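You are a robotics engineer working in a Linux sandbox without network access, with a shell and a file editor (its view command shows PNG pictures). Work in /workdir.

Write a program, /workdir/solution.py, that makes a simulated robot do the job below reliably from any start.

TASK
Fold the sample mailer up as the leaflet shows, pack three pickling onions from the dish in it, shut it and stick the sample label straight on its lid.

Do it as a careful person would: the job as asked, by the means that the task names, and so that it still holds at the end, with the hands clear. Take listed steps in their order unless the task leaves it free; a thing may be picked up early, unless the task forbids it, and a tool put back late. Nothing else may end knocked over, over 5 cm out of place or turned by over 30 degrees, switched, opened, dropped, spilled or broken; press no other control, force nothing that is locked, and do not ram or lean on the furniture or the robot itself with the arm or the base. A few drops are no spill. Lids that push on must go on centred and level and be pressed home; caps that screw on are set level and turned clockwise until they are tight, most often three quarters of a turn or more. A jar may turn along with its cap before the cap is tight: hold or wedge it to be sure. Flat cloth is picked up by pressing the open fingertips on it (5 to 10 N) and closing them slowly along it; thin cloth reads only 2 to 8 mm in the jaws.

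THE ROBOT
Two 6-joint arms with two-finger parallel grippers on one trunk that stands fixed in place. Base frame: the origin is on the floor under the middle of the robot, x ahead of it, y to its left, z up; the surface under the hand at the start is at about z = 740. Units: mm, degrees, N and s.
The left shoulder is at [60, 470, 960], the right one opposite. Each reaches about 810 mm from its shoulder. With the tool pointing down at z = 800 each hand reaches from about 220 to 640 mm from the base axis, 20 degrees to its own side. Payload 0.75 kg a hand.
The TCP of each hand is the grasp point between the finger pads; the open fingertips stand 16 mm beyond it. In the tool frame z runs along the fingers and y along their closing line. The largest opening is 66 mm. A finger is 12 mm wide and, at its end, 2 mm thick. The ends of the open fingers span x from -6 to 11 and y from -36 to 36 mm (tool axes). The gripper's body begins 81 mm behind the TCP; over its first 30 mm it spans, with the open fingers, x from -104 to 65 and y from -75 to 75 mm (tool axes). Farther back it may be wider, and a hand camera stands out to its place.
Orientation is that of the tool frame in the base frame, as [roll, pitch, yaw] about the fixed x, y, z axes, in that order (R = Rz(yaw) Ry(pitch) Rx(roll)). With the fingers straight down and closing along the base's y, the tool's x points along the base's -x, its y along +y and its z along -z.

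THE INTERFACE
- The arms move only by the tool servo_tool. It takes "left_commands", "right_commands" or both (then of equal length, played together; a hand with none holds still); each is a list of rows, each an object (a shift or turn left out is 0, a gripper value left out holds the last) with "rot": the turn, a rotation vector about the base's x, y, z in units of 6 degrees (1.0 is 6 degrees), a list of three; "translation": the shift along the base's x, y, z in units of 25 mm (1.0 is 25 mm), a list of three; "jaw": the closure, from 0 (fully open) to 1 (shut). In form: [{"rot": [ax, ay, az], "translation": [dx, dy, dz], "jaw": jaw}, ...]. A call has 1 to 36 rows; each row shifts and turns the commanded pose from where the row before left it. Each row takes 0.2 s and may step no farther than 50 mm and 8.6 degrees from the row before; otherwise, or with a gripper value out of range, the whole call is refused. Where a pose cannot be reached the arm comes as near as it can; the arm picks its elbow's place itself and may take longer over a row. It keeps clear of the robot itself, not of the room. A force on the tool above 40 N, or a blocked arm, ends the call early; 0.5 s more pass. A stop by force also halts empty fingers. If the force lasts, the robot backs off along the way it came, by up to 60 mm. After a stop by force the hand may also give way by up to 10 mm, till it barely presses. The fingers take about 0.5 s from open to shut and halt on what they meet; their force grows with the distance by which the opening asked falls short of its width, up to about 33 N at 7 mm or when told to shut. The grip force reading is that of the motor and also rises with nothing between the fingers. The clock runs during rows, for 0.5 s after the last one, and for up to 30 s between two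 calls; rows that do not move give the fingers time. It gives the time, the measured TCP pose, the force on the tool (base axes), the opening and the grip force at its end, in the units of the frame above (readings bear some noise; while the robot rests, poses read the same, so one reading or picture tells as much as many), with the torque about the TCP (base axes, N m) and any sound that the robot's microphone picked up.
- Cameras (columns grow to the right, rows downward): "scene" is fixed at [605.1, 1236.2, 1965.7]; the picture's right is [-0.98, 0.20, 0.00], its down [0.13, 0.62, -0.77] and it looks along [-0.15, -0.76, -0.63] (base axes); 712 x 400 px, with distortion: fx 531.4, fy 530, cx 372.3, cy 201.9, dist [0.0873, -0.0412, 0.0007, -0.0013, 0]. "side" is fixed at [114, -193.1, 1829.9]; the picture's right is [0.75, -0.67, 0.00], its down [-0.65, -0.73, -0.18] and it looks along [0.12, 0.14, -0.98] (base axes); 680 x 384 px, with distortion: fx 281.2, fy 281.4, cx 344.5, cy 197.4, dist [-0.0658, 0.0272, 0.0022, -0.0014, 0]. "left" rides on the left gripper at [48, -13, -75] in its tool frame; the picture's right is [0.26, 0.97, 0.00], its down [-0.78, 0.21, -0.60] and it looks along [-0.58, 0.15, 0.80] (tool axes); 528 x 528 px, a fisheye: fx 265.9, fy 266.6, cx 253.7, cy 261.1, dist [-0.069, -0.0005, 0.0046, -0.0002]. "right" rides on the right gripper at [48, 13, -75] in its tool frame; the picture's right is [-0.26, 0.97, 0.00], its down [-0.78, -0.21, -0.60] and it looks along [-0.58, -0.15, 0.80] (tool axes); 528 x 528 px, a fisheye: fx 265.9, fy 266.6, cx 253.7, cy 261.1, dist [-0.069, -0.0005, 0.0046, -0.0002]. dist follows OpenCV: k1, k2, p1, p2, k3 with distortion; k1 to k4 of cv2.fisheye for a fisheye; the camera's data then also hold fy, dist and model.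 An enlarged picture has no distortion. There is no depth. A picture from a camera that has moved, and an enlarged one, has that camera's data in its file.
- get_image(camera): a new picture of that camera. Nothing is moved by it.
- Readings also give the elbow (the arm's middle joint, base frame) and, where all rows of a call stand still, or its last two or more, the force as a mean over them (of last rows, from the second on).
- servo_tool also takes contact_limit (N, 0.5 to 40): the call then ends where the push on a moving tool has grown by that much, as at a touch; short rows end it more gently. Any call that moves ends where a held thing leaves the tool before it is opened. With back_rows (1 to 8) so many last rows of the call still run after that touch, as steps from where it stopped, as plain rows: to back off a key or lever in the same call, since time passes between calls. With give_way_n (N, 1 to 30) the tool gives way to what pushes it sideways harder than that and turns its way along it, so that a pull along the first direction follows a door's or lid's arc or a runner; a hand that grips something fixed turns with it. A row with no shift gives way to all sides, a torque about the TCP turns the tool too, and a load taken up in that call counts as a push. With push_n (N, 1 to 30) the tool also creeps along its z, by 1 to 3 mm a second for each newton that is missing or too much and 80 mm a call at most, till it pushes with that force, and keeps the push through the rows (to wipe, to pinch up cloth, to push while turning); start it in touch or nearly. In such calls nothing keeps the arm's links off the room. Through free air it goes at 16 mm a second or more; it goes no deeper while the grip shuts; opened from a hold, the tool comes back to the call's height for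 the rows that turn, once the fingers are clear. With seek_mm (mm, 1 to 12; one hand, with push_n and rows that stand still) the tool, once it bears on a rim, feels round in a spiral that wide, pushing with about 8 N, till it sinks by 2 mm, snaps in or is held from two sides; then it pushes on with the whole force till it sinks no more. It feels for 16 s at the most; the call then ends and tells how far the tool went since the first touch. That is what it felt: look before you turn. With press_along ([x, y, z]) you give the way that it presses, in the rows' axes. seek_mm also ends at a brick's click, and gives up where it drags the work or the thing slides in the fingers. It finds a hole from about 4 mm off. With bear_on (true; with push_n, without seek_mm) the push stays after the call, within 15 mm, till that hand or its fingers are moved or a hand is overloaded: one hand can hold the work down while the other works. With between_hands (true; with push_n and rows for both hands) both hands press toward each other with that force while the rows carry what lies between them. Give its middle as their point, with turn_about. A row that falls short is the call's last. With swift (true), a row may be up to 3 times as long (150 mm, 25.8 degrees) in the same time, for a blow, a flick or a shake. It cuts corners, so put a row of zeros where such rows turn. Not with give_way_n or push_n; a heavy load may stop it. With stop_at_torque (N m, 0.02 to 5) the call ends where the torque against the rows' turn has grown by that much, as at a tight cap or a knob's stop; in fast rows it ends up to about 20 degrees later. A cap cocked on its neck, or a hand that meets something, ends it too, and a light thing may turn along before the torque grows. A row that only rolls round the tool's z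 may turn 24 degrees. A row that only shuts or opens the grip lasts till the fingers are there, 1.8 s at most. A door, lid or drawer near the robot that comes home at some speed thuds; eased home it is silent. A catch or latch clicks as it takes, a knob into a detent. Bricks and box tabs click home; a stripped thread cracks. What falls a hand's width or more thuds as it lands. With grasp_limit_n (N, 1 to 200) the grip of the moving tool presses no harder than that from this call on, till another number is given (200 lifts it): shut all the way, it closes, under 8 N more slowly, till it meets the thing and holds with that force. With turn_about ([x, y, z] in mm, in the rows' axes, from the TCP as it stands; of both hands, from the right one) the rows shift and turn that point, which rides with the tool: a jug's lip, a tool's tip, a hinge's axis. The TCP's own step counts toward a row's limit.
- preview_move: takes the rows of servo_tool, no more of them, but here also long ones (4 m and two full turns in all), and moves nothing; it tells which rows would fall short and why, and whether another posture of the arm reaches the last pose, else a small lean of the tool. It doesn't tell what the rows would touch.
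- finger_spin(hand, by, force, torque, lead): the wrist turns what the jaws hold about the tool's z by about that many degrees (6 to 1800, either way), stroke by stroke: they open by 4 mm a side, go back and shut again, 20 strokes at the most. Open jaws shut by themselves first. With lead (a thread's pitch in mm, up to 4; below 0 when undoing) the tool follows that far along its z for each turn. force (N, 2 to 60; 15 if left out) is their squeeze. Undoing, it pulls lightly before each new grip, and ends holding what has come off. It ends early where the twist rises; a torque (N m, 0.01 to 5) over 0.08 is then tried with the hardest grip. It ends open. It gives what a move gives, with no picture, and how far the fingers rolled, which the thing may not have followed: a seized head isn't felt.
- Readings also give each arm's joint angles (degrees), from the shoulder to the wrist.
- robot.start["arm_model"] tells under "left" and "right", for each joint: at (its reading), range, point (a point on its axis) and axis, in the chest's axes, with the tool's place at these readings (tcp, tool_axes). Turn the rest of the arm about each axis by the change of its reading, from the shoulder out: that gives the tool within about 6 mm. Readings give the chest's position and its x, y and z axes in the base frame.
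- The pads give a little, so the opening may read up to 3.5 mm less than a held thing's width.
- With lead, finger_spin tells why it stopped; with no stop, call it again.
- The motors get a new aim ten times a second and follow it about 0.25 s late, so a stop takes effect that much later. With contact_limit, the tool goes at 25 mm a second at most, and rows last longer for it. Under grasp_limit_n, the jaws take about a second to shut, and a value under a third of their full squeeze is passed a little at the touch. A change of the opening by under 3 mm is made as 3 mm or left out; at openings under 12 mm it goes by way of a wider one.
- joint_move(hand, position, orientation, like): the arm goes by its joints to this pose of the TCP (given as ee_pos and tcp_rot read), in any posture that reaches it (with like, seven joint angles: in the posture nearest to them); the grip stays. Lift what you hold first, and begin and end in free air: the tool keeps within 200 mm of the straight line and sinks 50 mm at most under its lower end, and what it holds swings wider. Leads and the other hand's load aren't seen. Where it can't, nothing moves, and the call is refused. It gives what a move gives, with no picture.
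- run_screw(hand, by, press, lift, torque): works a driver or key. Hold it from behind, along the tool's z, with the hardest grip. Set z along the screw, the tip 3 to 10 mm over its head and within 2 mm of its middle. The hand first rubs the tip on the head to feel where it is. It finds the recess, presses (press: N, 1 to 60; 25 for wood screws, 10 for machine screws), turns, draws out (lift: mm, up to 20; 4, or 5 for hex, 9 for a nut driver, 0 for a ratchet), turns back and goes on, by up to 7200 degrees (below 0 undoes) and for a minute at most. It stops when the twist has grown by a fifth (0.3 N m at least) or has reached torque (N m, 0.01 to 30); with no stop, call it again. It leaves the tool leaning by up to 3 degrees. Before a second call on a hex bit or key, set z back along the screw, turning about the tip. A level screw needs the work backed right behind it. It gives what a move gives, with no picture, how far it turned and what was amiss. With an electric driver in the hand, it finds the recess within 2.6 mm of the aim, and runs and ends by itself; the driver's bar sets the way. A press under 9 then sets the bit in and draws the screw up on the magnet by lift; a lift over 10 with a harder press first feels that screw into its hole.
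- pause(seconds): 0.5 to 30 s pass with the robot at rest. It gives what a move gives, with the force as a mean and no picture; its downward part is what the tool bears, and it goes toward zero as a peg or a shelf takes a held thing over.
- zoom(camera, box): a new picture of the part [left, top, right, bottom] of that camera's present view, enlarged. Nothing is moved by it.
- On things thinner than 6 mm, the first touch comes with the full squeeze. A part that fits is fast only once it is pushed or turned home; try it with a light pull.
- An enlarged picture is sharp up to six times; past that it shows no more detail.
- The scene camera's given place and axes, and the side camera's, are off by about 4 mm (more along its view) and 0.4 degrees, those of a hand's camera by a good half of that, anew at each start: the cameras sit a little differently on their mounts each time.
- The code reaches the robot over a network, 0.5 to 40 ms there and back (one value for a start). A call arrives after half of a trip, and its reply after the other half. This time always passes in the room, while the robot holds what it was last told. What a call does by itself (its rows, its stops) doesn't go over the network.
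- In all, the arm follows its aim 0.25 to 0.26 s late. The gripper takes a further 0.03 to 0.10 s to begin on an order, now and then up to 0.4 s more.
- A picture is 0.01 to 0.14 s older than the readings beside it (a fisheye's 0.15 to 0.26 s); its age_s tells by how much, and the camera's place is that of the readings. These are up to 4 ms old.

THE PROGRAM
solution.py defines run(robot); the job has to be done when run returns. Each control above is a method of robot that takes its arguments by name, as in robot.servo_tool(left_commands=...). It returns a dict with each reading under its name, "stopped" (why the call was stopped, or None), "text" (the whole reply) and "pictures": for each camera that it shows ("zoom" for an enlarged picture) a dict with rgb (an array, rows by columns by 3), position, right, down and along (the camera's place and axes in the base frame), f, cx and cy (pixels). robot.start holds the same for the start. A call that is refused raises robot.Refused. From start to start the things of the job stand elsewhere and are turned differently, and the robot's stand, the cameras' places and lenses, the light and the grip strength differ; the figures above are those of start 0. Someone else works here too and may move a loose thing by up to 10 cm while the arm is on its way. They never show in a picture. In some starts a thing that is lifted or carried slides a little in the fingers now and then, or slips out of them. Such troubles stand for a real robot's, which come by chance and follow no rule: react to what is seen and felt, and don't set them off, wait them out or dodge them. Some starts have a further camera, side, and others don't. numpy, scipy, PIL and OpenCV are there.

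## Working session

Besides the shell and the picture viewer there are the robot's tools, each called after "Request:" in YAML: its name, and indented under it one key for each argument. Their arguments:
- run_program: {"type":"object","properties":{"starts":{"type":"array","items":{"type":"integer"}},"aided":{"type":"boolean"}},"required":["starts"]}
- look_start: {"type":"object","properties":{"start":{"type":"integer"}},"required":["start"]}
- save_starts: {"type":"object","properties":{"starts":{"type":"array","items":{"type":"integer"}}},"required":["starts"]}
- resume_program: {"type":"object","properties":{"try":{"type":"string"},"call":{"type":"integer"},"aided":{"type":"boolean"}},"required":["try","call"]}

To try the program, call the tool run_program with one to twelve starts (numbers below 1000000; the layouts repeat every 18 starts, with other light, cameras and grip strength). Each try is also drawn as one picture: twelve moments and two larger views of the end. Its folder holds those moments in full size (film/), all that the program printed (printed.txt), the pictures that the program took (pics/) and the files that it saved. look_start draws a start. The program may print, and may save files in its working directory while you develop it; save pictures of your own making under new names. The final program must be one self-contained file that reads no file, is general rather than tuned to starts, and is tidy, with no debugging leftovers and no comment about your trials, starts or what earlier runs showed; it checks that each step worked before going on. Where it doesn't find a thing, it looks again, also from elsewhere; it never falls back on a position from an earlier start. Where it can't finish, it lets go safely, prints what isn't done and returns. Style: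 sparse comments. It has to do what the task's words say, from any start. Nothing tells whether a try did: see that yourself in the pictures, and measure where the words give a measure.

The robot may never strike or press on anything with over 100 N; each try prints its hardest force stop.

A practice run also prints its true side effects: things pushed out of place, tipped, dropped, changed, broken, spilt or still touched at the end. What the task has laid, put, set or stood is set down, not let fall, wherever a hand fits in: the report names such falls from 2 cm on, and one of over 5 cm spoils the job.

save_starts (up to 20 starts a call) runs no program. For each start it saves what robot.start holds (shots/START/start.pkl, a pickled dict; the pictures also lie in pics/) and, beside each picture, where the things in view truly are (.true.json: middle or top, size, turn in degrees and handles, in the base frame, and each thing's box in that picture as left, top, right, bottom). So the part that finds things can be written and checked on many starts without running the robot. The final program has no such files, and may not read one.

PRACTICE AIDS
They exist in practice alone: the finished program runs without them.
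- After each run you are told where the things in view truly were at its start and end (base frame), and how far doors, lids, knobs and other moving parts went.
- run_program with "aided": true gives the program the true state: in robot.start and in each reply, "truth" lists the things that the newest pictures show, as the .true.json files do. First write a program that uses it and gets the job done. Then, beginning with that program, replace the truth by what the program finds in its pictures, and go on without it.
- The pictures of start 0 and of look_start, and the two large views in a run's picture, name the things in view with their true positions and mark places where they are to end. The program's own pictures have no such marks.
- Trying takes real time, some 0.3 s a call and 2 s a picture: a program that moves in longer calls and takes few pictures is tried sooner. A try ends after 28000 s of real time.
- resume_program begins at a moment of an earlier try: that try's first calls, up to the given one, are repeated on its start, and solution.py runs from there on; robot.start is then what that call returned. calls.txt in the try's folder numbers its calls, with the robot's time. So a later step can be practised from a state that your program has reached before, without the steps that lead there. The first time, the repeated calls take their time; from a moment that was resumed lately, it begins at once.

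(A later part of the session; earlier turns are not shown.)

```bash
cd /workdir; cat src/g_job.py
```

```text
BOUNDS = np.vstack([box_points((110, -560, 805), (175, 560, 850)), box_points((620, -200, 740), (640, 200, 950))])

# For each stage: the mailer's x, the y within the arms' reach, and the room (from v, to v, width) to its left and right.
ROOM = {
    "back": (295, (-65, 55), [(-65, 65, 242)], [(-65, 65, 250), (100, 300, 305)]),
    "front": (380, (-65, 50), [(-65, 65, 242)], [(-160, -40, 297), (-50, 150, 280)]),
    "earsL": (380, (-70, 50), [(-150, 100, 250)], [(-65, 65, 245)]),
    "earsR": (380, (-65, 50), [(-65, 65, 242)], [(-120, 100, 292)]),
    "sideL": (380, (-70, 35), [(-65, 65, 260)], [(-65, 65, 245)]),
    "sideR": (385, (0, 90), [(-65, 65, 160)], [(-65, 65, 330)]),
    "box": (372, (-42, -26), [], []),
    "shut": (380, (-44, -24), [], []),
}


def lean(degrees, heading=0.0):
    """The way from the fingertips to the wrist: tilted from upright toward u, turned by heading toward v."""
    return vec(sin(degrees) * cos(heading), sin(degrees) * sin(heading), cos(degrees))


def facing(degrees, heading, roll):
    """The camera's side of a leaning hand: toward the robot at no heading and roll, upward at a roll of 90."""
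    level = vec(sin(heading), -cos(heading), 0)
    return level * cos(roll) + np.cross(level, lean(degrees, heading)) * sin(roll)


class Bench:
    """Moves given in the mailer's frame. side is 1 for the right hand and -1 for the left, which mirrors u."""

    def __init__(self, rig, mailer):
        self.rig, self.mailer, self.around, self.slack = rig, mailer, {}, 1.0

    def hand(self, side):
        return self.rig.right if side > 0 else self.rig.left

    def along(self, side, v):
        return self.mailer.T[:3, :3] @ (vec(side, 1, 1) * v)

    def tool(self, side, at, back, camera=-Y, finger=None, gap=66.0):
        """Tool pose with the shut fingertips at a point, or the tip of the finger that lies toward `finger`."""
        R = aim(-self.along(side, back), self.along(side, camera))
        tip = vec(2, 0, 16)
        if finger is not None:
            tip[1] = np.sign(R[:, 1] @ self.along(side, finger)) * (gap / 2 + 0.5)
        return pose(R, apply(self.mailer.T, vec(side, 1, 1) * at) - R @ tip)

    def above(self, T, height):
        return shifted(T, (0, 0, max(0.0, TABLE + height - T[2, 3])))

    def rise(self, hands, height):
        paths = {h: [(self.above(h.aimed, height), None, np.zeros(3))] for h in hands if h.aimed[2, 3] < TABLE + height - 2}
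        if paths:
            self.rig.fly(paths)

    def things(self, hand):
        """Points on all that a hand has to keep clear of."""
        frames, other = self.mailer.frames(), self.hand(hand.side)
        card = [apply(F, np.vstack([P, EDGE_AT[EDGE_PANEL == k][::2]])) for k, (F, P) in enumerate(zip(frames, PANEL_GRID))]
        gripper = [apply(other.T, box_points(*box)) for box in hull(other.jaw)]
        return np.vstack(card + gripper + [BOUNDS] + list(self.around.values()))

    def cross(self, hand, T, jaw):
        self.rig.swing(hand, hand.route(hand.posture(T), jaw, self.things(hand)), jaw)

    def park(self, *sides, height=100):
        """Takes hands to their own sides of the mailer, from where their cameras see it."""
        self.rise([self.hand(side) for side in sides], height)
        for side in sides:
            self.cross(self.hand(side), self.tool(side, vec(250, -25, 130), Z), self.hand(side).jaw)

    def travel(self, goals, height=60, within=1.5):
        """Each hand rises, crosses over at that height or more, and comes down to its (pose, jaw)."""
        self.rise(goals, height)
        for hand, (T, jaw) in goals.items():
            self.cross(hand, self.above(T, height), jaw)
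        self.rig.fly({h: [T] for h, (T, _) in goals.items()}, within=within)

    def go(self, side, T, jaw, height=60):
        self.travel({self.hand(side): (T, jaw)}, height)

    def work(self, paths, **options):
        """A move against the card that must not jam."""
        if stopped := self.rig.move(paths, **options):
            raise Failed(f"a hand jammed on the card: {stopped}")

    def expect(self, **angles):
        self.mailer.angles.update(angles)

    def angle(self, *names):
        return min(self.mailer.angles[name] for name in names)

    def views(self):
        rig, frames = self.rig, self.mailer.frames()
        points = np.vstack([apply(F, P[::4]) for F, P in zip(frames, PANEL_GRID) if len(P)])
        return rig.close_ups(points, 70) + [rig.shot(hand.name) for hand in rig.hands]

    def look(self, **ranges):
        """Finds the mailer anew, with the named creases anywhere in their ranges. Tells how far it has moved."""
        before, shots = self.mailer, self.views()
        free = {name: 3.0 for name, angle in before.angles.items() if abs(angle) > 0.5}
        free.update({name: 8.0 for name in ranges})

        def fitted(guess):
            for shot in shots:
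                shot.place()
            return fit(guess, shots, (8, 8, 4), free, (16, 9, 5, 3, 3))

        found = fitted(before)
        elsewhere = search(before, shots, 120, np.arange(-30, 31, 10))
        if np.abs((elsewhere.place - found.place) * (1, 1, 3)).max() > 14:
            found = max([(agreement(m, shots), k, m) for k, m in enumerate(fitted(g) for g in (elsewhere, before))])[2]
        for name, (low, high) in ranges.items():
            guesses = [Mailer(*found.place, {**found.angles, name: a}) for a in np.arange(low, high + 1, 7.0)]
            guess = max(guesses + [found], key=lambda m: agreement(m, shots, 4))
            if abs(guess.angles[name] - found.angles[name]) > 7:
                found = fitted(guess)
        self.mailer = found
        looked(self, shots, ranges)
        return np.abs((found.place - before.place) * (1, 1, 2)).max()

    def confirm(self):
        """A last look before a hand takes hold of the loose mailer."""
        if self.look() > 12:
            raise Moved("the mailer has been moved")

    def touch(self, goals, force, gap=6):
        """Lowers each hand from over its pose till it presses on what lies there. Tells how much higher that is."""
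        rig = self.rig
        rig.move({h: [shifted(T, (0, 0, gap))] * 2 for h, T in goals.items()}, speed=6)
        heights = {h: [h.T[2, 3] - T[2, 3]] for h, T in goals.items()}
        for h in goals:
            h.command = shifted(h.command, (0, 0, np.clip(heights[h][0] - gap, -6, 3)))
        moving = list(goals)
        for height in [*np.arange(gap - 4.5, 2, -4), *np.arange(1.5, -14, -2)]:
            rig.move({h: [shifted(goals[h], (0, 0, height))] for h in moving}, speed=4)
            for h in moving:
                heights[h].append(h.T[2, 3] - goals[h][2, 3])
            moving = [h for h in moving if heights[h][-1] < height + 2.6 or heights[h][-2] > heights[h][-1] + 0.7]
            if not moving:
                break
        else:
            raise Failed("a hand felt no surface under it")
        for h, T in goals.items():
            log("   touch", h.name, np.array(heights[h]), "xy", (h.T - T)[:2, 3], h.force)
        sunk = self.press({h: shifted(T, (0, 0, heights[h][-1])) for h, T in goals.items()}, force)
        return [heights[h][-1] - sunk[h] for h in goals]

    def press(self, goals, force):
        """Pushes down with that force, short of the robot's force stop, following what gives. Tells how far it gave."""
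        sunk, pressing, push = dict.fromkeys(goals, 0.0), list(goals), min(force, 10)
        for _ in range(8):
            self.rig.move({h: [(shifted(goals[h], -sunk[h] * Z), None, -push * Z)] for h in pressing})
            gave = {h: goals[h][2, 3] - sunk[h] - h.T[2, 3] for h in pressing}
            log("   touch press", push, [(h.force, round(gave[h], 1)) for h in pressing])
            pressing = [h for h in pressing if (push < force or gave[h] > 1.5) and np.linalg.norm(h.force) < 24]
            if not pressing:
                break
            for h in pressing:
                sunk[h] += max(gave[h] - 0.8, 0)
            push = min(force, push + 4)
        return sunk

    def land(self, goals, force, gap=6):
        """A touch at table level, which also corrects the hands' height."""
        for hand, height in zip(goals, self.touch(goals, force, gap)):
            hand.local[2] -= height

    def hold(self, side, at, back, camera=-Y, height=60, force=18, gap=6):
        """Presses the card on the table with one hand's shut fingertips."""
        hand, T = self.hand(side), self.tool(side, vec(*at, CARD + 1), back, camera)
        self.go(side, shifted(T, (0, 0, gap + 16)), 1, height)
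        if gap < 10:
            self.confirm()
        self.land({hand: T}, force, gap)

    def lift_off(self, *sides):
        hands = [self.hand(side) for side in sides]
        self.rig.move({h: [(shifted(h.aimed, (0, 0, 15)), None, np.zeros(3))] for h in hands}, speed=8)

    def drag(self, place, point):
        """Slides the card to a place under both hands' fingertips."""
        def tools():
            R = self.mailer.T[:3, :3].T
            return {self.hand(s): self.tool(s, vec(*point), R @ lean(25, -90 * s) * (s, 1, 1), R @ -X * (s, 1, 1)) for s in (1, -1)}

        self.travel({h: (shifted(T, (0, 0, 22)), 1) for h, T in tools().items()})
        self.confirm()
        self.land(tools(), 9)
        first, paths = self.mailer.place, {h: [] for h in self.rig.hands}
        last = tools()
        for t in np.linspace(0.2, 1, 5):
            self.mailer.place = first + (place - first) * t * 1.2
            for h, T in tools().items():
                paths[h].append((T, None, -9 * Z + 3 * unit(T[:3, 3] - last[h][:3, 3] + 1e-6)))
            last = tools()
        self.mailer.place = place
        self.rig.move(paths, speed=16, spin=5)
        self.lift_off(1, -1)

    def lane(self, stage):
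        """The place for a stage between the dish and the feeder, and how far off it the mailer may be."""
        x, reach, left, right = ROOM[stage]

        def free(name, side, bands):
            P = self.around[name]
            return min([(side * P[(P[:, 0] > x + a) & (P[:, 0] < x + b), 1]).min(initial=900) - width for a, b, width in bands], default=900)

        low, high = np.clip([-free("feeder", -1, right), free("dish", 1, left)], *reach)
        y = (low + high) / 2 if low < high else 0.75 * low + 0.25 * high
        return vec(x, y, -90), vec(8, max(5, (high - low) / 2), 4)

    def bring(self, stage, slack=1):
        """Slides the mailer to where there is room for a stage."""
        for tried in range(6):
            place, within = self.lane(stage)
            log("bring", stage, place, within)
            if np.all(np.abs(self.mailer.place - place) <= within * (slack * self.slack + 0.2 * tried)):
                return
            if self.angle("lid") > 80:
                self.drag(place, (60, 0, 68))
            elif self.angle("outerL") > 80:
                self.carry(place)
                self.let_go()
            else:
                self.drag(place, (112, 88, 4) if self.angle("back") < 10 else (150, -5, 4))
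            self.park(1, -1, height=70)
            self.look()
        raise Failed("the mailer won't slide to where it can be worked on")

    def scoop(self, side, hinge, out, length, angle, force, camera=-Y, height=60):
        """Bends a flat flap up: one fingertip bears on its edge and carries it by friction. Tells if it held."""
        rig, hand, out = self.rig, self.hand(side), vec(*out, 0)
        back = out * sin(8) + Z * cos(8)

        def at(r, a, rise=0.0):
            return self.tool(side, vec(*hinge, 0.3 + rise) + r * (out * cos(a) + Z * sin(a)), back, camera, out)

        def push(a):
            return self.along(side, -0.85 * force * (out * cos(a) + Z * sin(a)))

        self.go(side, at(length + 5, 0, 22), 0, height)
        self.land({hand: at(length + 5, 0)}, 4)
        rig.move({hand: [(at(length, 0), None, push(0) - 4 * Z)]}, speed=3)
        where(self,hand,'edge',at(length,0))
        rig.move({hand: [(hand.aimed, 1, push(0) - down * Z) for down in np.repeat((3, 2, 1, 0), 3)]}, grasp_limit_n=force)
        where(self,hand,'seat',at(length,0))
        rig.move({hand: [(at(length, a), None, push(a)) for a in (6, 12, 18, 24, 30)]}, speed=3)
        lifted = hand.width
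        rig.wait(1.2)
        held = hand.width > max(30, lifted - 7)
        where(self,hand,'top %d %s'%(lifted,held),at(length,30))
        angle = angle if held else 30
        if angle > 30:
            rig.move({hand: [(at(length, a), None, 0.55 * push(a)) for a in np.linspace(30, angle, 5)]}, speed=3, grasp_limit_n=0.55 * force)
            where(self,hand,'top')
        rig.move({hand: [(at(length + 6, angle), 0, np.zeros(3)), at(length + 16, angle)]}, speed=4, grasp_limit_n=200)
        return held


def calibrate(rig):
    """Finds the flat blank and, by viewing it from many sides, the errors of the arms and the cameras."""
    def stand(at, z=-Z, x=-X):
        rig.fly({h: [pose(aim(vec(1, h.side, 1) * z, vec(1, h.side, 1) * x), vec(1, h.side, 1) * at)] for h in rig.hands})
        return [rig.shot(h.name) for h in rig.hands]

    def overview():
        return rig.close_ups(np.mgrid[150:601:450, -300:301:600, TABLE:TABLE + 1].reshape(3, -1).T, 0)

    wide = stand((330, 350, 960)) + [rig.shot(name) for name in rig.fixed]
    for shot in wide:
        shot.source.white = shot.table_colour()
    after = overview()
    for _ in range(3):
        shots = list(before := after)
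        for at, z, x in (((330, 130, 900), (0, 0, -1), (-1, 0, 0)), ((330, 130, 860), (0, -0.2, -1), (0, 1, 0)),
                         ((330, 130, 840), (0, -0.6, -1), (1, 0.8, 0)), ((330, 130, 860), (0, -0.2, -1), (0, 1, 0)),
                         ((300, 130, 860), (-0.3, -0.5, -1), (-1, 0, 0)), ((300, 130, 860), (0.4, 0, -1), (-1, -1, 0))):
            shots += stand(at, z, x)
        stand((330, 350, 960))
        after = overview()
        changed = sum(np.sum((a.card > 0.8) & (b.clear > 0.8)) for a, b in zip(before, after)) / sum(a.card.sum() for a in before)
        log("changed %.4f" % changed)
        if changed < 0.01:
            break
    mailer = search(Mailer(300, 0, -90), shots, 180, np.arange(-180, 180, 10))
    spreads = {source: source.spread for source in rig.sources.values()}
    for reaches in ((40, 30, 20, 10, 5, 3), (6, 3, 3)):
        for source, spread in spreads.items():
            source.spread = spread
        for shot in shots:
            shot.place()
        mailer = fit(mailer, shots, (15, 15, 6), reaches=reaches, learn=True)
    log('calib', mailer.place, mailer.support, mailer.cost, FRESH.get('at'), rig.left.errors, rig.right.errors)
    if mailer.support < 300:
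        raise Failed("the flat mailer is not to be seen")
    return mailer
```

```bash
cd /workdir; cat src/h_fold.py
```

```text
def suffix(side):
    return "R" if side > 0 else "L"


def arc(a, r):
    """A point at that angle and distance from a side wall's foot."""
    return 98.3 + r * cos(a), 1.5 + r * sin(a)


class Folder(Bench):
    """The folds of the leaflet. Creases spring back by nearly half, so each is bent well past square."""

    def __init__(self, rig, mailer):
        super().__init__(rig, mailer)
        self.pressed, self.clicked = {}, set()

    def steady(self, side):
        """Holds the mailer by its base, between the raised walls."""
        self.hold(side, (39, -5), lean(23, -15), vec(0.5, 1, 0), height=90)

    def pin_base(self, gap=6):
        """Holds the base near the back wall, where the front wall won't reach."""
        self.hold(-1, (-28, 30), lean(28), vec(0.1, 1, 0), height=90, gap=gap)

    def pin_strip(self):
        """Holds the mailer by its flat left strip, clear of the walls that fold over the base."""
        self.hold(-1, (189, 8), lean(25, 17), facing(25, 17, 90), height=100)

    def wall_pose(self, end, a, r, u, roll, heading=0.0, tilt=58.0, force=0.0, gap=66.0, side=1):
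        """A hand's lower finger outside the back (end 1) or front wall, at an angle and a distance from its foot."""
        flip, out, inward = vec(1, end, 1), vec(0, cos(a), sin(a)), vec(0, -sin(a), cos(a))
        T = self.tool(side, flip * (vec(u, 56.5, 1.5) + r * out - 2 * inward), flip * lean(tilt, heading),
                      vec(0, -cos(roll), -end * sin(roll)), flip * vec(0, sin(roll), -cos(roll)), gap)
        return T, 1 - gap / 66, self.along(side, force * flip * inward)

    def bear(self, name, at, radius, rest):
        """Presses a wall down till the finger has truly come to its angle: further, if the wall came to rest short before."""
        hand = self.hand(1)
        angle = self.pressed[name] + (88 - rest) / 0.7 if name in self.pressed else 154
        for a in range(150, 180, 3):
            stopped = self.rig.move({hand: [at(a)]}, speed=4)
            self.pressed[name] = a + np.degrees((hand.T - hand.aimed)[:3, 3] @ unit(at(a)[2]) / radius)
            log("   touch bear", a, self.pressed[name], np.linalg.norm(hand.force))
            if stopped or self.pressed[name] > angle - 1 or np.linalg.norm(hand.force) > 30:
                break
        log("bear", a, self.pressed[name], np.linalg.norm(hand.force))

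    def lift_back(self):
        """Bends the lid's right wing off the table, slips a finger under it, and raises lid and back wall."""
        rig, hand, at = self.rig, self.hand(1), partial(self.wall_pose, 1)
        self.travel({hand: (self.tool(1, vec(150, 60, 70), lean(10)), 0)})
        if self.angle("wingR") < 4.5:
            self.hold(-1, (30, 180), lean(35), force=14)
            for v in (187, 184, 190):
                self.scoop(1, (87.3, v), (1, 0), 55.2, 30, 4.5)
                self.look(wingR=(0, 20))
                if self.angle("wingR") > 4.5:
                    break
            self.lift_off(-1)
        self.hold(-1, (51, -12), lean(46, -15), facing(46, -15, 12))
        self.go(1, at(3, 130, 160, 0)[0], 0)
        rig.move({hand: [at(1.5, 130, 150, 0), at(1.5, 130, 130, 0), at(4, 130, 110, 0)]}, speed=6)
        rig.move({hand: [at(12, 128, 95, 10), at(25, 125, 82, 25), at(45, 120, 75, 45, 5), at(70, 115, 70, 70, 10),
                         at(98, 110, 70, 90, 12), at(110, 102, 70, 94, 14, 57, 1)]}, speed=6, spin=4)
        rep(self, 'first', 'back', 'lid', 'wingL', 'wingR')
        self.expect(back=48)
        rig.move({hand: [at(70, 115, 70, 70, 10), at(40, 120, 70, 50, 5)]}, speed=8)
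        rig.fly({hand: [at(38, 115, 175, 50, 5)]}, speed=15)
        self.look(back=(0, 70))
        if self.angle("back") < 30:
            raise Failed("the finger missed the lid")
        self.lift_off(-1)

    def behind_back(self, u, side=1):
        a = self.mailer.angles["back"] - 14
        return self.wall_pose(1, a, 108, u, a + 10, 8, side=side)

    def straddle_back(self, side):
        """Brings a hand's fingers to either side of the lid."""
        self.go(side, self.behind_back(180, side)[0], 0, 100)
        self.rig.fly({self.hand(side): [self.behind_back(70, side)]}, speed=15)

    def crease_back(self, hard):
        """Turns the back wall over toward the base, and presses it if it is to stand upright."""
        rig, hand, at, rest = self.rig, self.hand(1), partial(self.wall_pose, 1), self.angle("back")
        self.straddle_back(1)
        over = [at(95, 96, 70, 90, 12), at(120, 84, 72, 100, 25, 52, 1), at(140 if hard else 130, 73, 76, 106, 33, 47, 2)]
        self.expect(back=130)
        rig.move({hand: over}, speed=6, spin=4)
        if hard:
            self.bear("back", lambda a: at(a, 68, 76, 106, 35, 46, 5), 68, rest)
        rep(self, 'over', 'wingR', 'backearR', 'lid', 'back')
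        self.expect(back=85 if hard else 65)
        rig.move({hand: [(T, 0, np.zeros(3)) for T, _, _ in over[::-1]] + [self.behind_back(u) for u in (70, 180)]}, speed=10)

    def rock(self):
        """Tips the mailer back by its lid, which lifts all of its front off the table. Tells the way back."""
        rig, hand = self.rig, self.hand(-1)

        def at(a):
            return self.tool(-1, vec(55, 50.5 + 130 * cos(a), 1.5 + 130 * sin(a)), lean(40, -50), facing(40, -50, -90))

        first = self.mailer.angles["back"]
        self.go(-1, at(first + 9), 1, 120)
        self.confirm()
        a = first - 16
        for _ in range(5):
            rig.move({hand: [at(a)]}, speed=5)
            self.expect(back=a - 4)
            self.look(back=(a - 14, first), tilt=(0, 28))
            if 12.5 < self.mailer.angles["tilt"] < 21:
                return [at(a + 12), at(first + 12)]
            a = max(a + self.mailer.angles["tilt"] - 17, 25)
        raise Failed("the mailer won't tip back")

    def lift_front(self):
        """Slips a finger under the tipped front wall, presses the base back down and raises the wall."""
        rig, hand, at = self.rig, self.hand(1), partial(self.wall_pose, -1)
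        release = self.rock()
        self.go(1, at(18, 56, 156, 3, 0, 62)[0], 0)
        rig.move({hand: [at(20, 48, 110, 8, 0, 66), at(22, 45, 78, 14, 0, 66)]}, speed=10)
        rep(self, 'under', 'front', 'back')
        rig.move({self.hand(-1): release}, speed=8)
        rep(self, 'released', 'front', 'back')
        self.expect(back=self.mailer.angles["back"] + self.mailer.angles["tilt"], tilt=0)
        self.pin_base(20)
        rep(self, 'pressed', 'front', 'back', 'frontearR')
        self.look(front=(0, 40), frontearR=(0, 40), back=(45, 80))
        rig.move({hand: [at(30, 46, 76, 28, 0, 65), at(45, 48, 74, 45, 5, 62)]}, speed=5, spin=4)

    def straddle_front(self):
        at, a = partial(self.wall_pose, -1), min(self.mailer.angles["front"] - 18, 62)
        self.go(1, at(a, 85, 72, a + 14, 5)[0], 0, 110)
        self.rig.fly({self.hand(1): [at(a, 50, 72, a + 14, 5)]}, speed=12)

    def crease_front(self):
        """Turns the front wall, which the right hand straddles, over onto the base and presses it."""
        rig, hand, at, rest = self.rig, self.hand(1), partial(self.wall_pose, -1), self.angle("front")
        over = [at(70, 50, 72, 72, 10), at(95, 50, 72, 88, 12), at(120, 51, 72, 84, 16, 54, 1, 50), at(140, 52, 72, 78, 18, 49, 3, 40)]
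        self.expect(front=145)
        rig.move({hand: over}, speed=5, spin=4)
        self.bear("front", lambda a: at(a, 53, 72, 76, 18, 48, 5, 40), 53, rest)
        rep(self, 'over', 'front', 'back', 'frontearR')
        self.expect(front=86)
        rig.move({hand: [(T, jaw, np.zeros(3)) for T, jaw, _ in over[:0:-1]] + [at(66, r, 72, 80, 5) for r in (50, 90)]}, speed=10)

    def ear(self, side, end, force):
        """end is 1 at the back wall and -1 at the front wall."""
        rig, hand = self.rig, self.hand(side)
        name = ("back" if end > 0 else "front") + "ear" + suffix(side)

        def at(a, r, w, force=0.0):
            out, inward = vec(cos(a), -end * sin(a), 0), vec(-sin(a), -end * cos(a), 0)
            tip = vec(95, end * 58.5, w) + r * out - (3 + 6 * abs(cos(a))) * inward
            tilt, heading = np.interp(a, (-50, -20, 30, 60), (55, 50, 50, 46)), np.interp(a, (30, 110), (-10, -17 - 7 * end))
            T = self.tool(side, tip, lean(tilt, heading), facing(tilt, heading, 0))
            return T, 1, self.along(side, force * (inward - 0.3 * Z))

        first = -50 if self.angle(name) < 40 else min(self.angle(name), 80) - 26
        self.go(side, at(first, 50, 70)[0], 1, height=70)
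        rig.fly({hand: [at(first, 44, 41)[0]]})
        self.expect(**{name: 130})
        path = [at(a, r, w, 0.02 * a) for a, r, w in ((0, 42, 37), (30, 42, 31), (55, 40, 19), (80, 38, 13), (105, 38, 11), (130, 38, 11))
                if a > first]
        rig.move({hand: path + [at(153 + 6 * end + force, 38, 11, force)]}, speed=6)
        rig.wait(1)
        rep(self, name, name, 'front', 'back')
        self.expect(**{name: 84})
        rig.move({hand: [at(a, r, w) for a, r, w in ((125, 40, 12), (100, 42, 16), (70, 48, 25), (45, 57, 42), (35, 62, 70))]}, speed=10)
        self.look(**{name: (0, 100), "back" if end > 0 else "front": (65, 95)})

    def right_up(self):
        """Folding the ears leaves the walls leaning out; a nudge by the left hand brings them back to where they were creased."""
        rig, hand = self.rig, self.hand(-1)

        def front(a):
            return self.tool(-1, vec(62, -65 - 52 * cos(a), 52 * sin(a)), lean(20, -40)), 1

        aims = {"front": 88, "back": 88.5}
        for _ in range(3):
            short = [name for name, least in (("front", 85), ("back", 86)) if self.angle(name) < least]
            if "front" in short:
                clear = self.angle("front") - 16
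                self.go(-1, *front(clear), 100)
                rig.move({hand: [front(aims["front"])] * 2}, speed=4)
                rep(self, 'nudged %.0f' % aims['front'], 'front', 'back')
                rig.move({hand: [front(clear)]}, speed=8)
            if "back" in short:
                self.straddle_back(-1)
                rig.move({hand: [self.wall_pose(1, aims["back"], 100, 70, 90, 12, side=-1)] * 2}, speed=6, spin=4)
                rep(self, 'nudged %.0f' % aims['back'], 'front', 'back')
                rig.move({hand: [self.behind_back(u, -1) for u in (70, 180)]}, speed=10)
            if short:
                self.expect(**dict.fromkeys(short, 86))
                self.look(front=(70, 95), back=(70, 95))
            for name in short:
                aims[name] += np.clip(87.5 - self.angle(name), 0, 4)

    def roll_pose(self, side, u, w, tilt, gap, pitch=0.0, inward=0.0, down=0.0):
        """The tip of the finger that is nearer the mailer's middle; the jaws lie across a side wall."""
        T = self.tool(side, vec(u, pitch / 3 - 5, w), turn(X, pitch) @ lean(tilt), -Y, -X, gap)
        return T, 1 - gap / 66, self.along(side, -vec(inward, 0, down))

    def loosen(self, side):
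        """Bends a side strip off the table and sweeps it upright once."""
        rig, hand, s = self.rig, self.hand(side), suffix(side)
        for v in (0, -5, 5, 0):
            self.scoop(side, (166.6, v), (1, 0), 67.7, 66, 4.5, height=75)
            self.look(**{"inner" + s: (0, 50), "top" + s: (0, 30)})
            if self.mailer.angles["inner" + s] + self.mailer.angles["top" + s] > 22:
                break
        else:
            raise Failed("a side wall won't come off the table")

        def ramp(u, w, tilt, force=0):
            return self.tool(side, vec(u, 0, w), lean(tilt), -Y, X), 0, self.along(side, -force * X)

        rig.fly({hand: [ramp(238, 55, 12), ramp(232, 14, 16)]})
        rig.move({hand: [ramp(207, 14, 28, 1)] + [ramp(*arc(a, 100), 28, 1) for a in range(15, 91, 15)]}, speed=6)
        rep(self, 'swept', 'outer' + s, 'top' + s, 'inner' + s)
        rig.move({hand: [ramp(*p) for p in ((*arc(70, 106), 25), (170, 95, 20), (200, 140, 15), (235, 140, 15))]}, speed=14)
        self.look(**{"outer" + s: (0, 50), "inner" + s: (10, 60)}, front=(60, 95), back=(60, 95))

    def strip_path(self, side, *points):
        return {self.hand(side): [self.roll_pose(side, *p) for p in points]}

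    def raise_strip(self, side):
        """Stands a loosened strip up against the ears and breaks its top over them."""
        rig, hand, path, s = self.rig, self.hand(side), partial(self.strip_path, side), suffix(side)
        N = ('outer' + s, 'top' + s, 'inner' + s, 'front', 'back')
        self.go(side, *self.roll_pose(side, 225, 130, 25, 30)[:2], 110)
        rig.fly(path((215, 62, 38, 30), (195, 52, 38, 30), (*arc(28, 88), 38, 30)), within=1.5)
        rep(self, 'out', *N)
        rig.move(path((*arc(40, 74), 38, 30, 0, 1), (*arc(60, 74), 38, 45, 0, 1), (*arc(80, 74), 33, 58, 0, 2),
                      (97, 75, 30, 58, 0, 3)), speed=4, spin=4)
        rep(self, 'up', *N)
        # Pressing close to the inner crease makes the top crease give instead; too close, and neither gives.
        for inward in np.arange(3) * 3 + (2 if side > 0 else 0):
            for u, *rest in ((93, 74, 30, 58, 0, 3, 2), (90, 71, 30, 58, 0, 3, 4), (88, 67, 28, 58, 5, 2, 5),
                             (87, 63, 25, 58, 10, 1, 5), (86, 58, 20, 58, 16, 0, 4)):
                rig.move(path(*[(u - inward, *rest)] * 2), speed=3, spin=4)
                rep(self, '   brk %s' % (self.mailer.T[:3, :3].T @ (hand.T - hand.aimed)[:3, 3]), *N)
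                if (hand.T - hand.aimed)[2, 3] > 6:
                    break
            else:
                rep(self, 'break', *N)
                return self.work(path((76, 50, 14, 50, 22), (60, 34, 13, 48, 26)), speed=4, spin=4)
            rig.move(path((95 - inward, 79, 30, 58, 0, 2), (91 - inward, 77, 30, 58, 0, 3)), speed=4, spin=4)
        raise Failed("the top of a side wall won't bend")

    def stand_roll(self, side):
        """The outer finger stands a rolled wall up, if it has sprung open."""
        path = partial(self.strip_path, side)
        self.go(side, *self.roll_pose(side, 112, 115, 55, 66)[:2], 100)
        self.rig.fly(path((110, 92, 55, 66)))
        self.rig.move(path((68, 92, 55, 66, 0, 1), (80, 80, 57, 42, 0, 1)), speed=6)

    def press_ridge(self, side):
        """The face of the inner finger presses the top of a rolled wall flat."""
        rig, hand, path, s = self.rig, self.hand(side), partial(self.strip_path, side), suffix(side)
        N = ('outer' + s, 'top' + s, 'inner' + s, 'front', 'back')
        self.stand_roll(side)
        rig.move(path((84, 70, 58, 36, 0, 1, 2)), speed=6)
        rep(self, 'up', *N)
        for w, down in ((66, 6), (64, 11), (63, 15)):
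            rig.move(path(*[(83, w, 58, 36, 0, 1, down)] * 2), speed=3)
            if np.linalg.norm(hand.force) > 24:
                break
        rep(self, 'ridge %s' % hand.force, *N)
        rig.move(path((83, 80, 58, 50), (105, 120, 50, 60)), speed=10)

    def tuck_in(self, side):
        """Pinches the inner wall against the outer one and drags it down, so that its tabs drop into their slots."""
        rig, hand, path, s = self.rig, self.hand(side), partial(self.strip_path, side), suffix(side)
        N = ('outer' + s, 'top' + s, 'inner' + s, 'front', 'back')
        self.work(path((58, 20, 12, 46, 26)), speed=4, spin=4)
        rep(self, 'wide', *N)
        self.work(path(*[(u, 20, 8, gap, 26) for u, gap in ((64, 38), (64, 38), (73, 29), (73, 29), (80, 21), (80, 21))]))
        rep(self, 'pinch %.0f' % hand.width, *N)
        for grip in (20, 200, 200):
            rig.move(path(*[(92, 22, 4, 0, 26)] * 6), grasp_limit_n=grip)
            rep(self, 'pinch %.0f g%.0f' % (hand.width, rig.reply[hand.name + '_grasp_force']), *N)
            if hand.width < 12:
                break
        for w in (21, 17, 13, 10):
            rig.move(path(*[(92, w, 4, 0, 26, 0, 12)] * 2), speed=3, grasp_limit_n=20)
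            rep(self, 'drag %.0f %s %s' % (hand.width, hand.force, self.mailer.T[:3, :3].T @ (hand.T - hand.aimed)[:3, 3]), *N)
            if rig.clicks > 1 or np.linalg.norm(hand.force) > 29:
                break
        rig.move(path(*[(88, w + 2, 4, 14, 26)] * 3, *[(82, 18, 6, 26, 26)] * 2), grasp_limit_n=200)
        rep(self, 'eased %.0f' % hand.width, *N)
        rig.move(path((78, 30, 8, 36, 26), (78, 60, 12, 40, 26), (86, 115, 15, 40, 26)), speed=12)
        rep(self, 'off', *N)
        self.expect(**{"outer" + s: 70, "top" + s: 60, "inner" + s: 80})

    def roll(self, side):
        """Rolls a loosened strip over the ears till its tabs click home."""
        rig, path, s = self.rig, partial(self.strip_path, side), suffix(side)
        rig.clicks = 0
        if self.angle("outer" + s) < 44:
            self.raise_strip(side)
        else:
            self.stand_roll(side)
            self.work(path((70, 72, 42, 42, 10, 1), (62, 58, 24, 42, 22, 1), (59, 38, 13, 43, 26)), speed=4, spin=4)
        self.tuck_in(side)
        self.press_ridge(side)
        self.expect(**{"outer" + s: 90, "top" + s: 88, "inner" + s: 92})
        if rig.clicks:
            self.clicked.add(side)

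    def handle(self, w, gap):
        """The left hand at the finished left wall or, once a wing stands over that, at the front wall."""
        if self.angle("wingL") < 45:
            return self.roll_pose(-1, 94 - gap / 2, w, 0, gap, 26)[:2]
        return self.tool(-1, vec(45, -56.5 - (w - 30) / 3, w + 18), turn(X, 20) @ Z, X), 1 - gap / 66

    def carry(self, place):
        """Pinches a wall and slides the mailer to a place."""
        rig, hand = self.rig, self.hand(-1)
        self.go(-1, *self.handle(90, 40), 110)
        self.confirm()
        rig.fly({hand: [self.handle(30, 40)]}, within=1.5)
        rig.move({hand: [self.handle(30, 4)] * 5}, grasp_limit_n=15)
        self.slide(place)

    def slide(self, place):
        self.mailer.place = place
        self.rig.fly({self.hand(-1): [self.handle(30, 4)]}, speed=15, within=1.5)

    def let_go(self):
        rig, hand = self.rig, self.hand(-1)
        rig.move({hand: [(hand.aimed, None, np.zeros(3))] + [self.handle(30, 40)] * 3}, grasp_limit_n=200)
        rig.fly({hand: [self.handle(95, 40)]})
```

```bash
cd /workdir; cat src/k_run.py; cat exp/dev.py exp/e37.py
```

```text
EAR = 82


class Job(Labeller):
    """The steps in their order, each repeated till it is seen to have worked."""

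    def __init__(self, rig, mailer):
        super().__init__(rig, mailer)
        self.row, self.packed, self.label, self.smooth = X, [], None, False

    def back_off(self):
        """Both hands let go and draw back along their fingers."""
        for hand in self.rig.hands:
            jaw, T = max(0, 1 - (hand.width + 16) / 66), hand.T
            with suppress(OutOfReach):
                self.rig.move({hand: [(T, jaw, np.zeros(3))] * 3 + [shifted(T, 10 * Z - 45 * T[:3, 2])]}, speed=8, grasp_limit_n=200)

    def withdraw(self, trouble=None, **ranges):
        """Takes both hands clear; after a mishap they first back off and look."""
        for _ in range(3):
            try:
                if trouble:
                    self.back_off()
                    self.look(**ranges)
                elif pushing := [-hand.side for hand in self.rig.hands if hand.push.any()]:
                    self.lift_off(*pushing)
                return self.park(1, -1)
            except Failed as error:
                trouble = error
                log("TROUBLE in withdraw", error, trace())
        raise trouble

    def attempt(self, step, done, enough=None, tries=3, **ranges):
        """Runs a step and looks, with the creases that it works on anywhere in their ranges."""
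        moved = 0
        while tries and not done():
            trouble = None
            mark(self, step)
            try:
                step()
            except Failed as error:
                trouble = error
                log("TROUBLE", error, trace())
            self.withdraw(trouble, **ranges)
            self.look(**ranges)
            self.slack = 0.3 if isinstance(trouble, OutOfReach) else 1.0
            moved += isinstance(trouble, Moved)
            tries -= not isinstance(trouble, Moved) or moved > 3
        if not (enough or done)():
            raise Failed(trouble or "it did not hold")

    def survey(self):
        if len(self.find_dish(3)) < 3:
            raise Failed("three onions are not to be seen")
        self.find_label()
        self.park(1, -1)
        self.look()

    def raise_back(self):
        self.bring("back")
        if self.angle("back") < 30:
            self.lift_back()
        self.pin_strip()
        self.crease_back(False)

    def raise_front(self):
        self.bring("front")
        if self.angle("front") < 40:
            self.lift_front()
        else:
            self.pin_base()
            self.straddle_front()
        self.crease_front()

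    def square_back(self):
        self.bring("front")
        self.pin_strip()
        self.crease_back(True)

    def ears(self, side):
        self.bring("ears" + suffix(side))
        self.steady(-side)
        for end, name in ((-1, "frontear"), (1, "backear")):
            if (angle := self.angle(name + suffix(side))) < EAR:
                self.ear(side, end, 3 if angle < 50 else 5)

    def side_wall(self, side):
        if side < 0:
            self.bring("sideL", 1 if self.angle("outerL") < 15 else 5)
            self.steady(1)
        else:
            self.carry(self.lane("sideR")[0])
            self.rig.move({self.hand(-1): [(self.hand(-1).aimed, 1, -14 * Z)] * 2}, grasp_limit_n=200)
            self.look()
        if self.angle("outer" + suffix(side)) < 15:
            self.loosen(side)
        if side < 0:
            self.right_up()
        self.roll(side)
        if side > 0:
            self.park(1)
            self.slide(self.lane("box")[0])
            self.let_go()

    def fold(self):
        at_least = lambda least, *names: lambda: self.angle(*names) >= least
        self.attempt(self.raise_back, at_least(52, "back"), back=(0, 90), backearL=(-30, 0), backearR=(-30, 0))
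        self.attempt(self.raise_front, at_least(85, "front"), at_least(78, "front"), 4,
                     front=(0, 100), back=(30, 90), frontearL=(-40, 0), frontearR=(-40, 10))
        self.attempt(self.square_back, at_least(85, "back"), at_least(78, "back"),
                     back=(40, 100), backearL=(-40, 0), backearR=(-40, 0), wingR=(-5, 10))
        walls = {"front": (60, 95), "back": (60, 95)}
        for side in (-1, 1):
            names = [end + "ear" + suffix(side) for end in ("front", "back")]
            self.attempt(partial(self.ears, side), at_least(EAR, *names), at_least(74, *names), **walls, **dict.fromkeys(names, (0, 100)))
        for side in (-1, 1):
            outer, top, inner = (name + suffix(side) for name in ("outer", "top", "inner"))
            self.attempt(partial(self.side_wall, side), lambda: side in self.clicked, at_least(84, outer),
                         **walls, **{outer: (0, 95), inner: (0, 110), top: (0, 90)})

    def pack_one(self):
        self.bring("box")
        loose = self.find_dish(3 - len(self.packed))
        if loose:
            u, v = max(((-46, 20), (46, 20), (0, -22), (0, 20), (-46, -18), (46, -18)),
                       key=lambda spot: min([np.linalg.norm(p[:2] - spot) for p in self.packed] + [54]))
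            side, origin = self.pick(min(loose, key=lambda p: p[1]))
            try:
                self.put(side, u, v)
            except Failed:
                if self.has_onion(side):
                    self.go(side, shifted(origin, 80 * Z), 1, 105)
                    self.set_down(side, origin)
                raise
        self.count(len(self.packed) + 1)

    def pack(self):
        self.attempt(self.pack_one, lambda: len(self.packed) >= 3, tries=7)

    def fold_flaps(self):
        self.bring("box")
        self.crease_lid()

    def lower_lid(self):
        self.bring("shut", 1.5)
        self.shut()

    def close(self):
        flaps = ("wingL", "wingR", "tuck")
        self.attempt(self.fold_flaps, lambda: self.angle(*flaps) >= FLAP, lid=(-10, 40), **dict.fromkeys(flaps, (-30, 110)))
        self.attempt(self.lower_lid, lambda: self.angle("lid") > 85, lid=(0, 95))

    def place_label(self):
        self.bring("shut", 1.5)
        self.take_label()
        self.lay_label()
        self.park(1, -1, height=120)
        self.look()
        self.label = self.label_on_lid()

    def press_label(self):
        self.bring("shut", 1.5)
        self.smooth_label(*self.label[:2])
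        self.smooth = True

    def stick(self):
        self.attempt(self.place_label, lambda: self.label is not None)
        self.attempt(self.press_label, lambda: self.smooth)


def run(robot):
    rig = Rig(robot)
    job, todo = Job(rig, None), ["folding the mailer", "packing the onions", "shutting the lid", "sticking on the label"]
    begin(job)
    try:
        job.mailer = calibrate(rig)
        job.survey()
        for stage in (job.fold, job.pack, job.close, job.stick):
            stage()
            todo.pop(0)
    except (Failed, robot.Refused) as error:
        log("GAVE UP", error, trace())
        print(f"Not done: {', '.join(todo)} ({error}).")
        with suppress(Failed, robot.Refused):
            if job.mailer:
                job.withdraw(error)
    finish(job)

import pickle, os
LOG = None
def log(*a):
    global LOG
    if LOG is None:
        LOG = open('log.txt', 'w')
    print(*[np.round(x,1) if isinstance(x,(float,np.floating)) else x for x in a], file=LOG, flush=True)
np.set_printoptions(precision=1, suppress=True, linewidth=200)
TRUE_NAMES = {'front wall':'front','back wall':'back','lid':'lid','tuck flap':'tuck'}
for _s,_S in (('left','L'),('right','R')):
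    for _a,_b in (('outer wall','outer'),('wall top','top'),('inner wall','inner'),('front ear','frontear'),('back ear','backear'),('lid wing','wing')):
        TRUE_NAMES[_s+' '+_a]=_b+_S
def truth(reply):
    out={}
    for t in reply.get('truth',[]):
        if t['name']=='sample mailer': out['at']=(*t['centre'],t['yaw'],t['tilt']);out['tilt']=t['tilt']
        elif 'now' in t: out[TRUE_NAMES[t['name'][14:]]]=t['now']
    return out
def snap(g,tag,P=None,size=260,cams=('scene',),say=False):
    from PIL import Image
    out={}
    for cam in cams:
        if cam in ('left','right'):
            r=g.robot.get_image(camera=cam);im=r['pictures'][cam]['rgb']
        else:
            v=View(g.views[cam]);c=v.project(P);s=size*v.f[0]/np.linalg.norm(P-v.T[:3,3])
            h,w=v.rgb.shape[:2]
            box=[max(0,c[0]-s*.7),max(0,c[1]-s*.5),min(w,c[0]+s*.7),min(h,c[1]+s*.5)]
            r=g.robot.zoom(camera=cam,box=[int(b) for b in box]);im=r['pictures']['zoom']['rgb']
        im=np.ascontiguousarray(im);cv2.putText(im,tag,(5,18),0,.6,(255,255,0),1,cv2.LINE_AA)
        snap.n=getattr(snap,'n',0)+1
        os.makedirs('snap',exist_ok=True);Image.fromarray(im).save(f'snap/{snap.n:03d}_{tag}_{cam}.png')
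        out.update(truth(r))
    if say: log('  ',tag,out)
    return out
def save(g,M,name):
    r=g.robot;g.robot=None
    def flat(o): return {k:v for k,v in o.__dict__.items()}
    pickle.dump(dict(views=g.views,M=flat(M),src={k:flat(v) for k,v in g.sources.items()}),open(name+'.pkl','wb'))
    g.robot=r;log('saved',name,'t',g.reply['time'])
def restore(robot,path):
    d=pickle.load(open(path,'rb'))
    g=Rig.__new__(Rig);g.robot=robot;g.clicks=0;g.views=d['views'];g.sources={}
    for k,v in d['src'].items():
        c=Hand if k in('left','right') else FixedCamera
        o=c.__new__(c);o.__dict__.update(v);g.sources[k]=o
    g.left,g.right=g.sources['left'],g.sources['right'];g.hands=(g.left,g.right)
    M=Mailer(0,0,0);M.__dict__.update(d['M']);M.angles.setdefault('tilt',0.0);g.fixed={n:View(p) for n,p in g.views.items() if n not in('left','right')}
    g.wait()
    return g,M
TIP=vec(2,0,17)
def tipat(M,p,z,x,tip=TIP):
    R=aim(vec(*z),vec(*x));return M.T@pose(R,vec(*p)-R@tip)
def tip(M,h,tip=TIP): return apply(inv(M.T)@h.T,tip)
def mf(M,h): return M.T[:3,:3].T@h.force
def follow(g,M,T0):
    """dev: shift M by the true change of place since T0 (truth 'at')"""
    a=truth(g.reply).get('at')
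    if a is None: return T0
    M.place=M.place+vec(a[0]-T0[0],a[1]-T0[1],a[3]-T0[3]);return a
BODY={'rail':((-25,-77,-112),(25,77,-82)),'cam':((40,-32,-100),(65,32,-75)),'lump':((-104,-27,-150),(-30,27,-105)),'wrist':((-35,-35,-235),(35,35,-112))}
def _pts(lo,hi):
    g=np.stack(np.meshgrid(*[np.linspace(a,b,max(2,int((b-a)/12)+1)) for a,b in zip(lo,hi)],indexing='ij'),-1).reshape(-1,3)
    return g[np.any((g==lo)|(g==hi),1)]
BPTS=np.vstack([_pts(*b) for b in BODY.values()])
def bdist(T,P):
    q=apply(inv(T),P);best=(1e9,'',0)
    for n,(lo,hi) in BODY.items():
        d=np.maximum(lo-q,q-hi);d=np.linalg.norm(np.maximum(d,0),axis=1)+np.minimum(d.max(1),0)
        if d.min()<best[0]: best=(d.min(),n,d.argmin())
    return best
def near_things(b,limit=12):
    g=b.rig;out=[];M=b.mailer.copy();M.angles.update({k:v for k,v in getattr(b,'seen',{}).items() if k!='at'})
    F=M.frames()[EDGE_PANEL];E=np.einsum('kij,kj->ki',F[:,:3,:3],EDGE_AT)+F[:,:3,3]
    for h in g.hands:
        P=apply(h.T,BPTS);n=h.name[0]
        d=np.maximum(P[:,0]-175,np.maximum(P[:,2]-850,805-P[:,2])).min()
        if d<limit: out.append(f'{n}:platform {d:.0f}')
        if P[:,2].min()-TABLE<limit: out.append(f'{n}:table {P[:,2].min()-TABLE:.0f}')
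        d,part,k=bdist(h.T,E)
        if d<limit: out.append(f'{n}:{part}-{list(PANELS)[EDGE_PANEL[k]]} {d:.0f}')
    d=bdist(g.left.T,apply(g.right.T,BPTS))
    if d[0]<40: out.append(f'hands {d[0]:.0f}')
    return ' '.join(out)
def rep(b,tag,*names,pic=None,cams=('scene',),size=330):
    """dev: log truth; pic -> snapshot"""
    if not hasattr(b,'seen'): b.seen={}
    b.seen.update(truth(b.rig.reply))
    if 'side' in b.rig.views and names and getattr(b,'fresh',0): b.seen.update(truth(b.rig.robot.get_image(camera='side')))
    if pic is not None: b.seen.update(snap(b.rig,tag,apply(b.mailer.T,pic),size,cams))
    log(tag,' '.join(f'{n[:1] if len(n)<7 else n}{b.seen.get(n,np.nan):.0f}' for n in names),'at',[int(a) for a in b.seen.get('at',[])[:4] if not 700<a<800],near_things(b))
def sync(b):
    """dev: place the model by the truth"""
    for c in ('scene','side'):
        if c in b.rig.views: b.seen.update(truth(b.rig.robot.get_image(camera=c)))
    a=b.seen['at'];b.mailer.place=vec(a[0],a[1],a[3])+b.bias
    b.mailer.angles.update({k:v for k,v in b.seen.items() if k!='at'})
def load(robot,path,cls):
    g,M=restore(robot,path);b=cls(g,M);b.seen={}
    d=pickle.load(open(path,'rb'))
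    b.bias=d.get('bias',0);b.__dict__.update(d.get('extra',{}))
    begin(b)
    if not b.around: b.around={'dish':box_points((250,250,740),(450,300,786)),'feeder':box_points((290,-500,740),(420,-395,816)),'leaflet':box_points((620,-150,740),(660,150,950))}
    return b
def keep(b,name):
    save(b.rig,b.mailer,name);d=pickle.load(open(name+'.pkl','rb'));d['bias']=0
    d['extra']={k:v for k,v in b.__dict__.items() if k not in('rig','mailer','seen','bias')};pickle.dump(d,open(name+'.pkl','wb'))
def where(b,h,tag,T=None,pic=None):
    T=h.aimed if T is None else T
    t=truth(b.rig.reply);at=t.pop('at',[])
    log('   ',tag,'err',b.mailer.T[:3,:3].T@(h.T-T)[:3,3],'w',h.width,'g',b.rig.reply.get(h.name+'_grasp_force'),[int(a) for a in at],' '.join(f'{k}={v:.0f}' for k,v in t.items() if abs(v)>1.5 and k[:3] in('inn','top','out','win')))
    if getattr(b,'pics',0): snap(b.rig,tag,h.T[:3,3],90,b.pics)
def ears(b):
    r=b.rig.robot.get_image(camera='side' if 'side' in b.rig.views else 'scene')
    log('   ears',{t['name'][14:-4]:(t['centre'][2]-740,t['now']) for t in r['truth'] if t['name'].endswith(' ear')})
def close_up(b,cam,P,half,tag):
    from PIL import Image
    g=b.rig;s=g.shot(cam);P=apply(b.mailer.T,P);c=s.project(P);r=half*s.f[0]/np.linalg.norm(P-s.T[:3,3])
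    rr=g.robot.zoom(camera=cam,box=[int(max(0,c[0]-r)),int(max(0,c[1]-r)),int(min(527,c[0]+r)),int(min(527,c[1]+r))]);im=np.ascontiguousarray(rr['pictures']['zoom']['rgb'])
    cv2.putText(im,tag,(5,18),0,.6,(255,255,0),1,cv2.LINE_AA);snap.n=getattr(snap,'n',0)+1
    os.makedirs('snap',exist_ok=True);Image.fromarray(im).save(f'snap/{snap.n:03d}_{tag}_{cam}.png')
def sounds(g): return [l for l in g.reply['text'].split('\n') if 'sound' in l.lower() or 'click' in l]
def heard(r):
    if r.get('heard'): log('HEARD',r['heard'])

FRESH={}
def seen(r):
    FRESH.update(truth(r));return r
def looked(b,shots,names):
    M=b.mailer;t=dict(FRESH);FRESH.clear();a=t.get('at');looked.n=getattr(looked,'n',0)+1
    if not hasattr(b,'seen'): b.seen={}
    b.seen.update(t)
    import traceback;st=[f.name for f in traceback.extract_stack() if f.filename.endswith('solution.py')]
    off=[f'{k}={M.angles[k]:.0f}/{t.get(k,np.nan):.0f}'+(f'~{M.doubt[k]:.0f}' if k in names else '') for k in M.angles if k in names or abs(M.angles[k]-t.get(k,M.angles[k]))>5]
    log(f'look{looked.n}',st[-3],M.place.round().astype(int),'err',M.place-vec(a[0],a[1],a[3]) if a else '?','sup %.0f'%M.support,*off)
    os.makedirs('looks',exist_ok=True)
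    pickle.dump(dict(M=M.__dict__,t=t,shots=[{k:(cv2.imencode('.png',v)[1] if k=='rgb' else v) for k,v in s.__dict__.items() if k in('rgb','T','f','c','k','fisheye','start','pivot','basis','sigma','error','given','state')}|{'src':[n for n,v in b.rig.sources.items() if v is s.source][0]} for s in shots],src={k:v.__dict__ for k,v in b.rig.sources.items()}),open(f'looks/{looked.n}.pkl','wb'))
def trace():
    import traceback,sys
    return '>'.join(f.name for f in traceback.extract_tb(sys.exc_info()[2])[1:])
TIMES={}
class Timed:
    def __init__(s,r): s.r=r;s.start=r.start;s.Refused=r.Refused
    def __getattr__(s,n):
        import time
        def f(**k):
            t=time.time();out=getattr(s.r,n)(**k);e=TIMES.setdefault(n,[0,0]);e[0]+=1;e[1]+=time.time()-t;return out
        return f
def begin(b):
    import time
    b.rig.views=getattr(b.rig,'views',None) or b.rig.robot.start['pictures'];b.seen={};b.rig.robot=Timed(b.rig.robot);begin.t=time.time()
def times():
    import time
    log('TIMES %.0f cpu %.0f'%(time.time()-begin.t,time.process_time()),{k:(n,round(t)) for k,(n,t) in TIMES.items()})
def mark(b,step):
    name=getattr(step,'__name__',None) or step.func.__name__+suffix(step.args[0])
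    b.n=getattr(b,'n',0)+1;log('==',b.n,name);keep(b,'s%d'%b.n)
def finish(b):
    times();log('END t',b.rig.reply['time']);label_state(b,'end',b.mailer.T)
    log(b.seen);snap(b.rig,'end',apply(b.mailer.T,(0,0,50)),300,tuple(b.rig.fixed))
def label_state(b,tag,F):
    h=b.rig.right
    t=[t for c in ('right','left','scene') for t in b.rig.robot.get_image(camera=c).get('truth',[]) if t['name']=='sample label'][:1]
    log('  label',tag,F[:3,:3].T@(h.T-h.aimed)[:3,3],h.width,[(apply(inv(F),k['centre']),round(wrap(k['yaw']-np.degrees(np.arctan2(F[1,0],F[0,0])))),k['tilt'],k['foot_top_z']) for k in t],near_things(b))

_run=run
def run(robot):
    if robot.start['time']<1: return _run(robot)
    import glob
    t=robot.start['time']
    for p in glob.glob('/workdir/runs/1[12-9]*/s*.pkl'):
        log0=open(os.path.dirname(p)+'/log.txt').read()
        if 'saved %s t %s\n'%(os.path.basename(p)[:-4],round(t,1)) in log0 and np.abs(pickle.load(open(p,'rb'))['src']['left']['read'][:3,3]-robot.start['left_ee_pos']).max()<1: break
    else: raise Exception('no pkl for %s'%t)
    job=load(robot,p,Job);log(p)
    try: experiment(job)
    except Failed as e: log('GAVE UP',e,trace())
    finish(job)
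def experiment(job):
    job.close();job.stick();job.withdraw()
```

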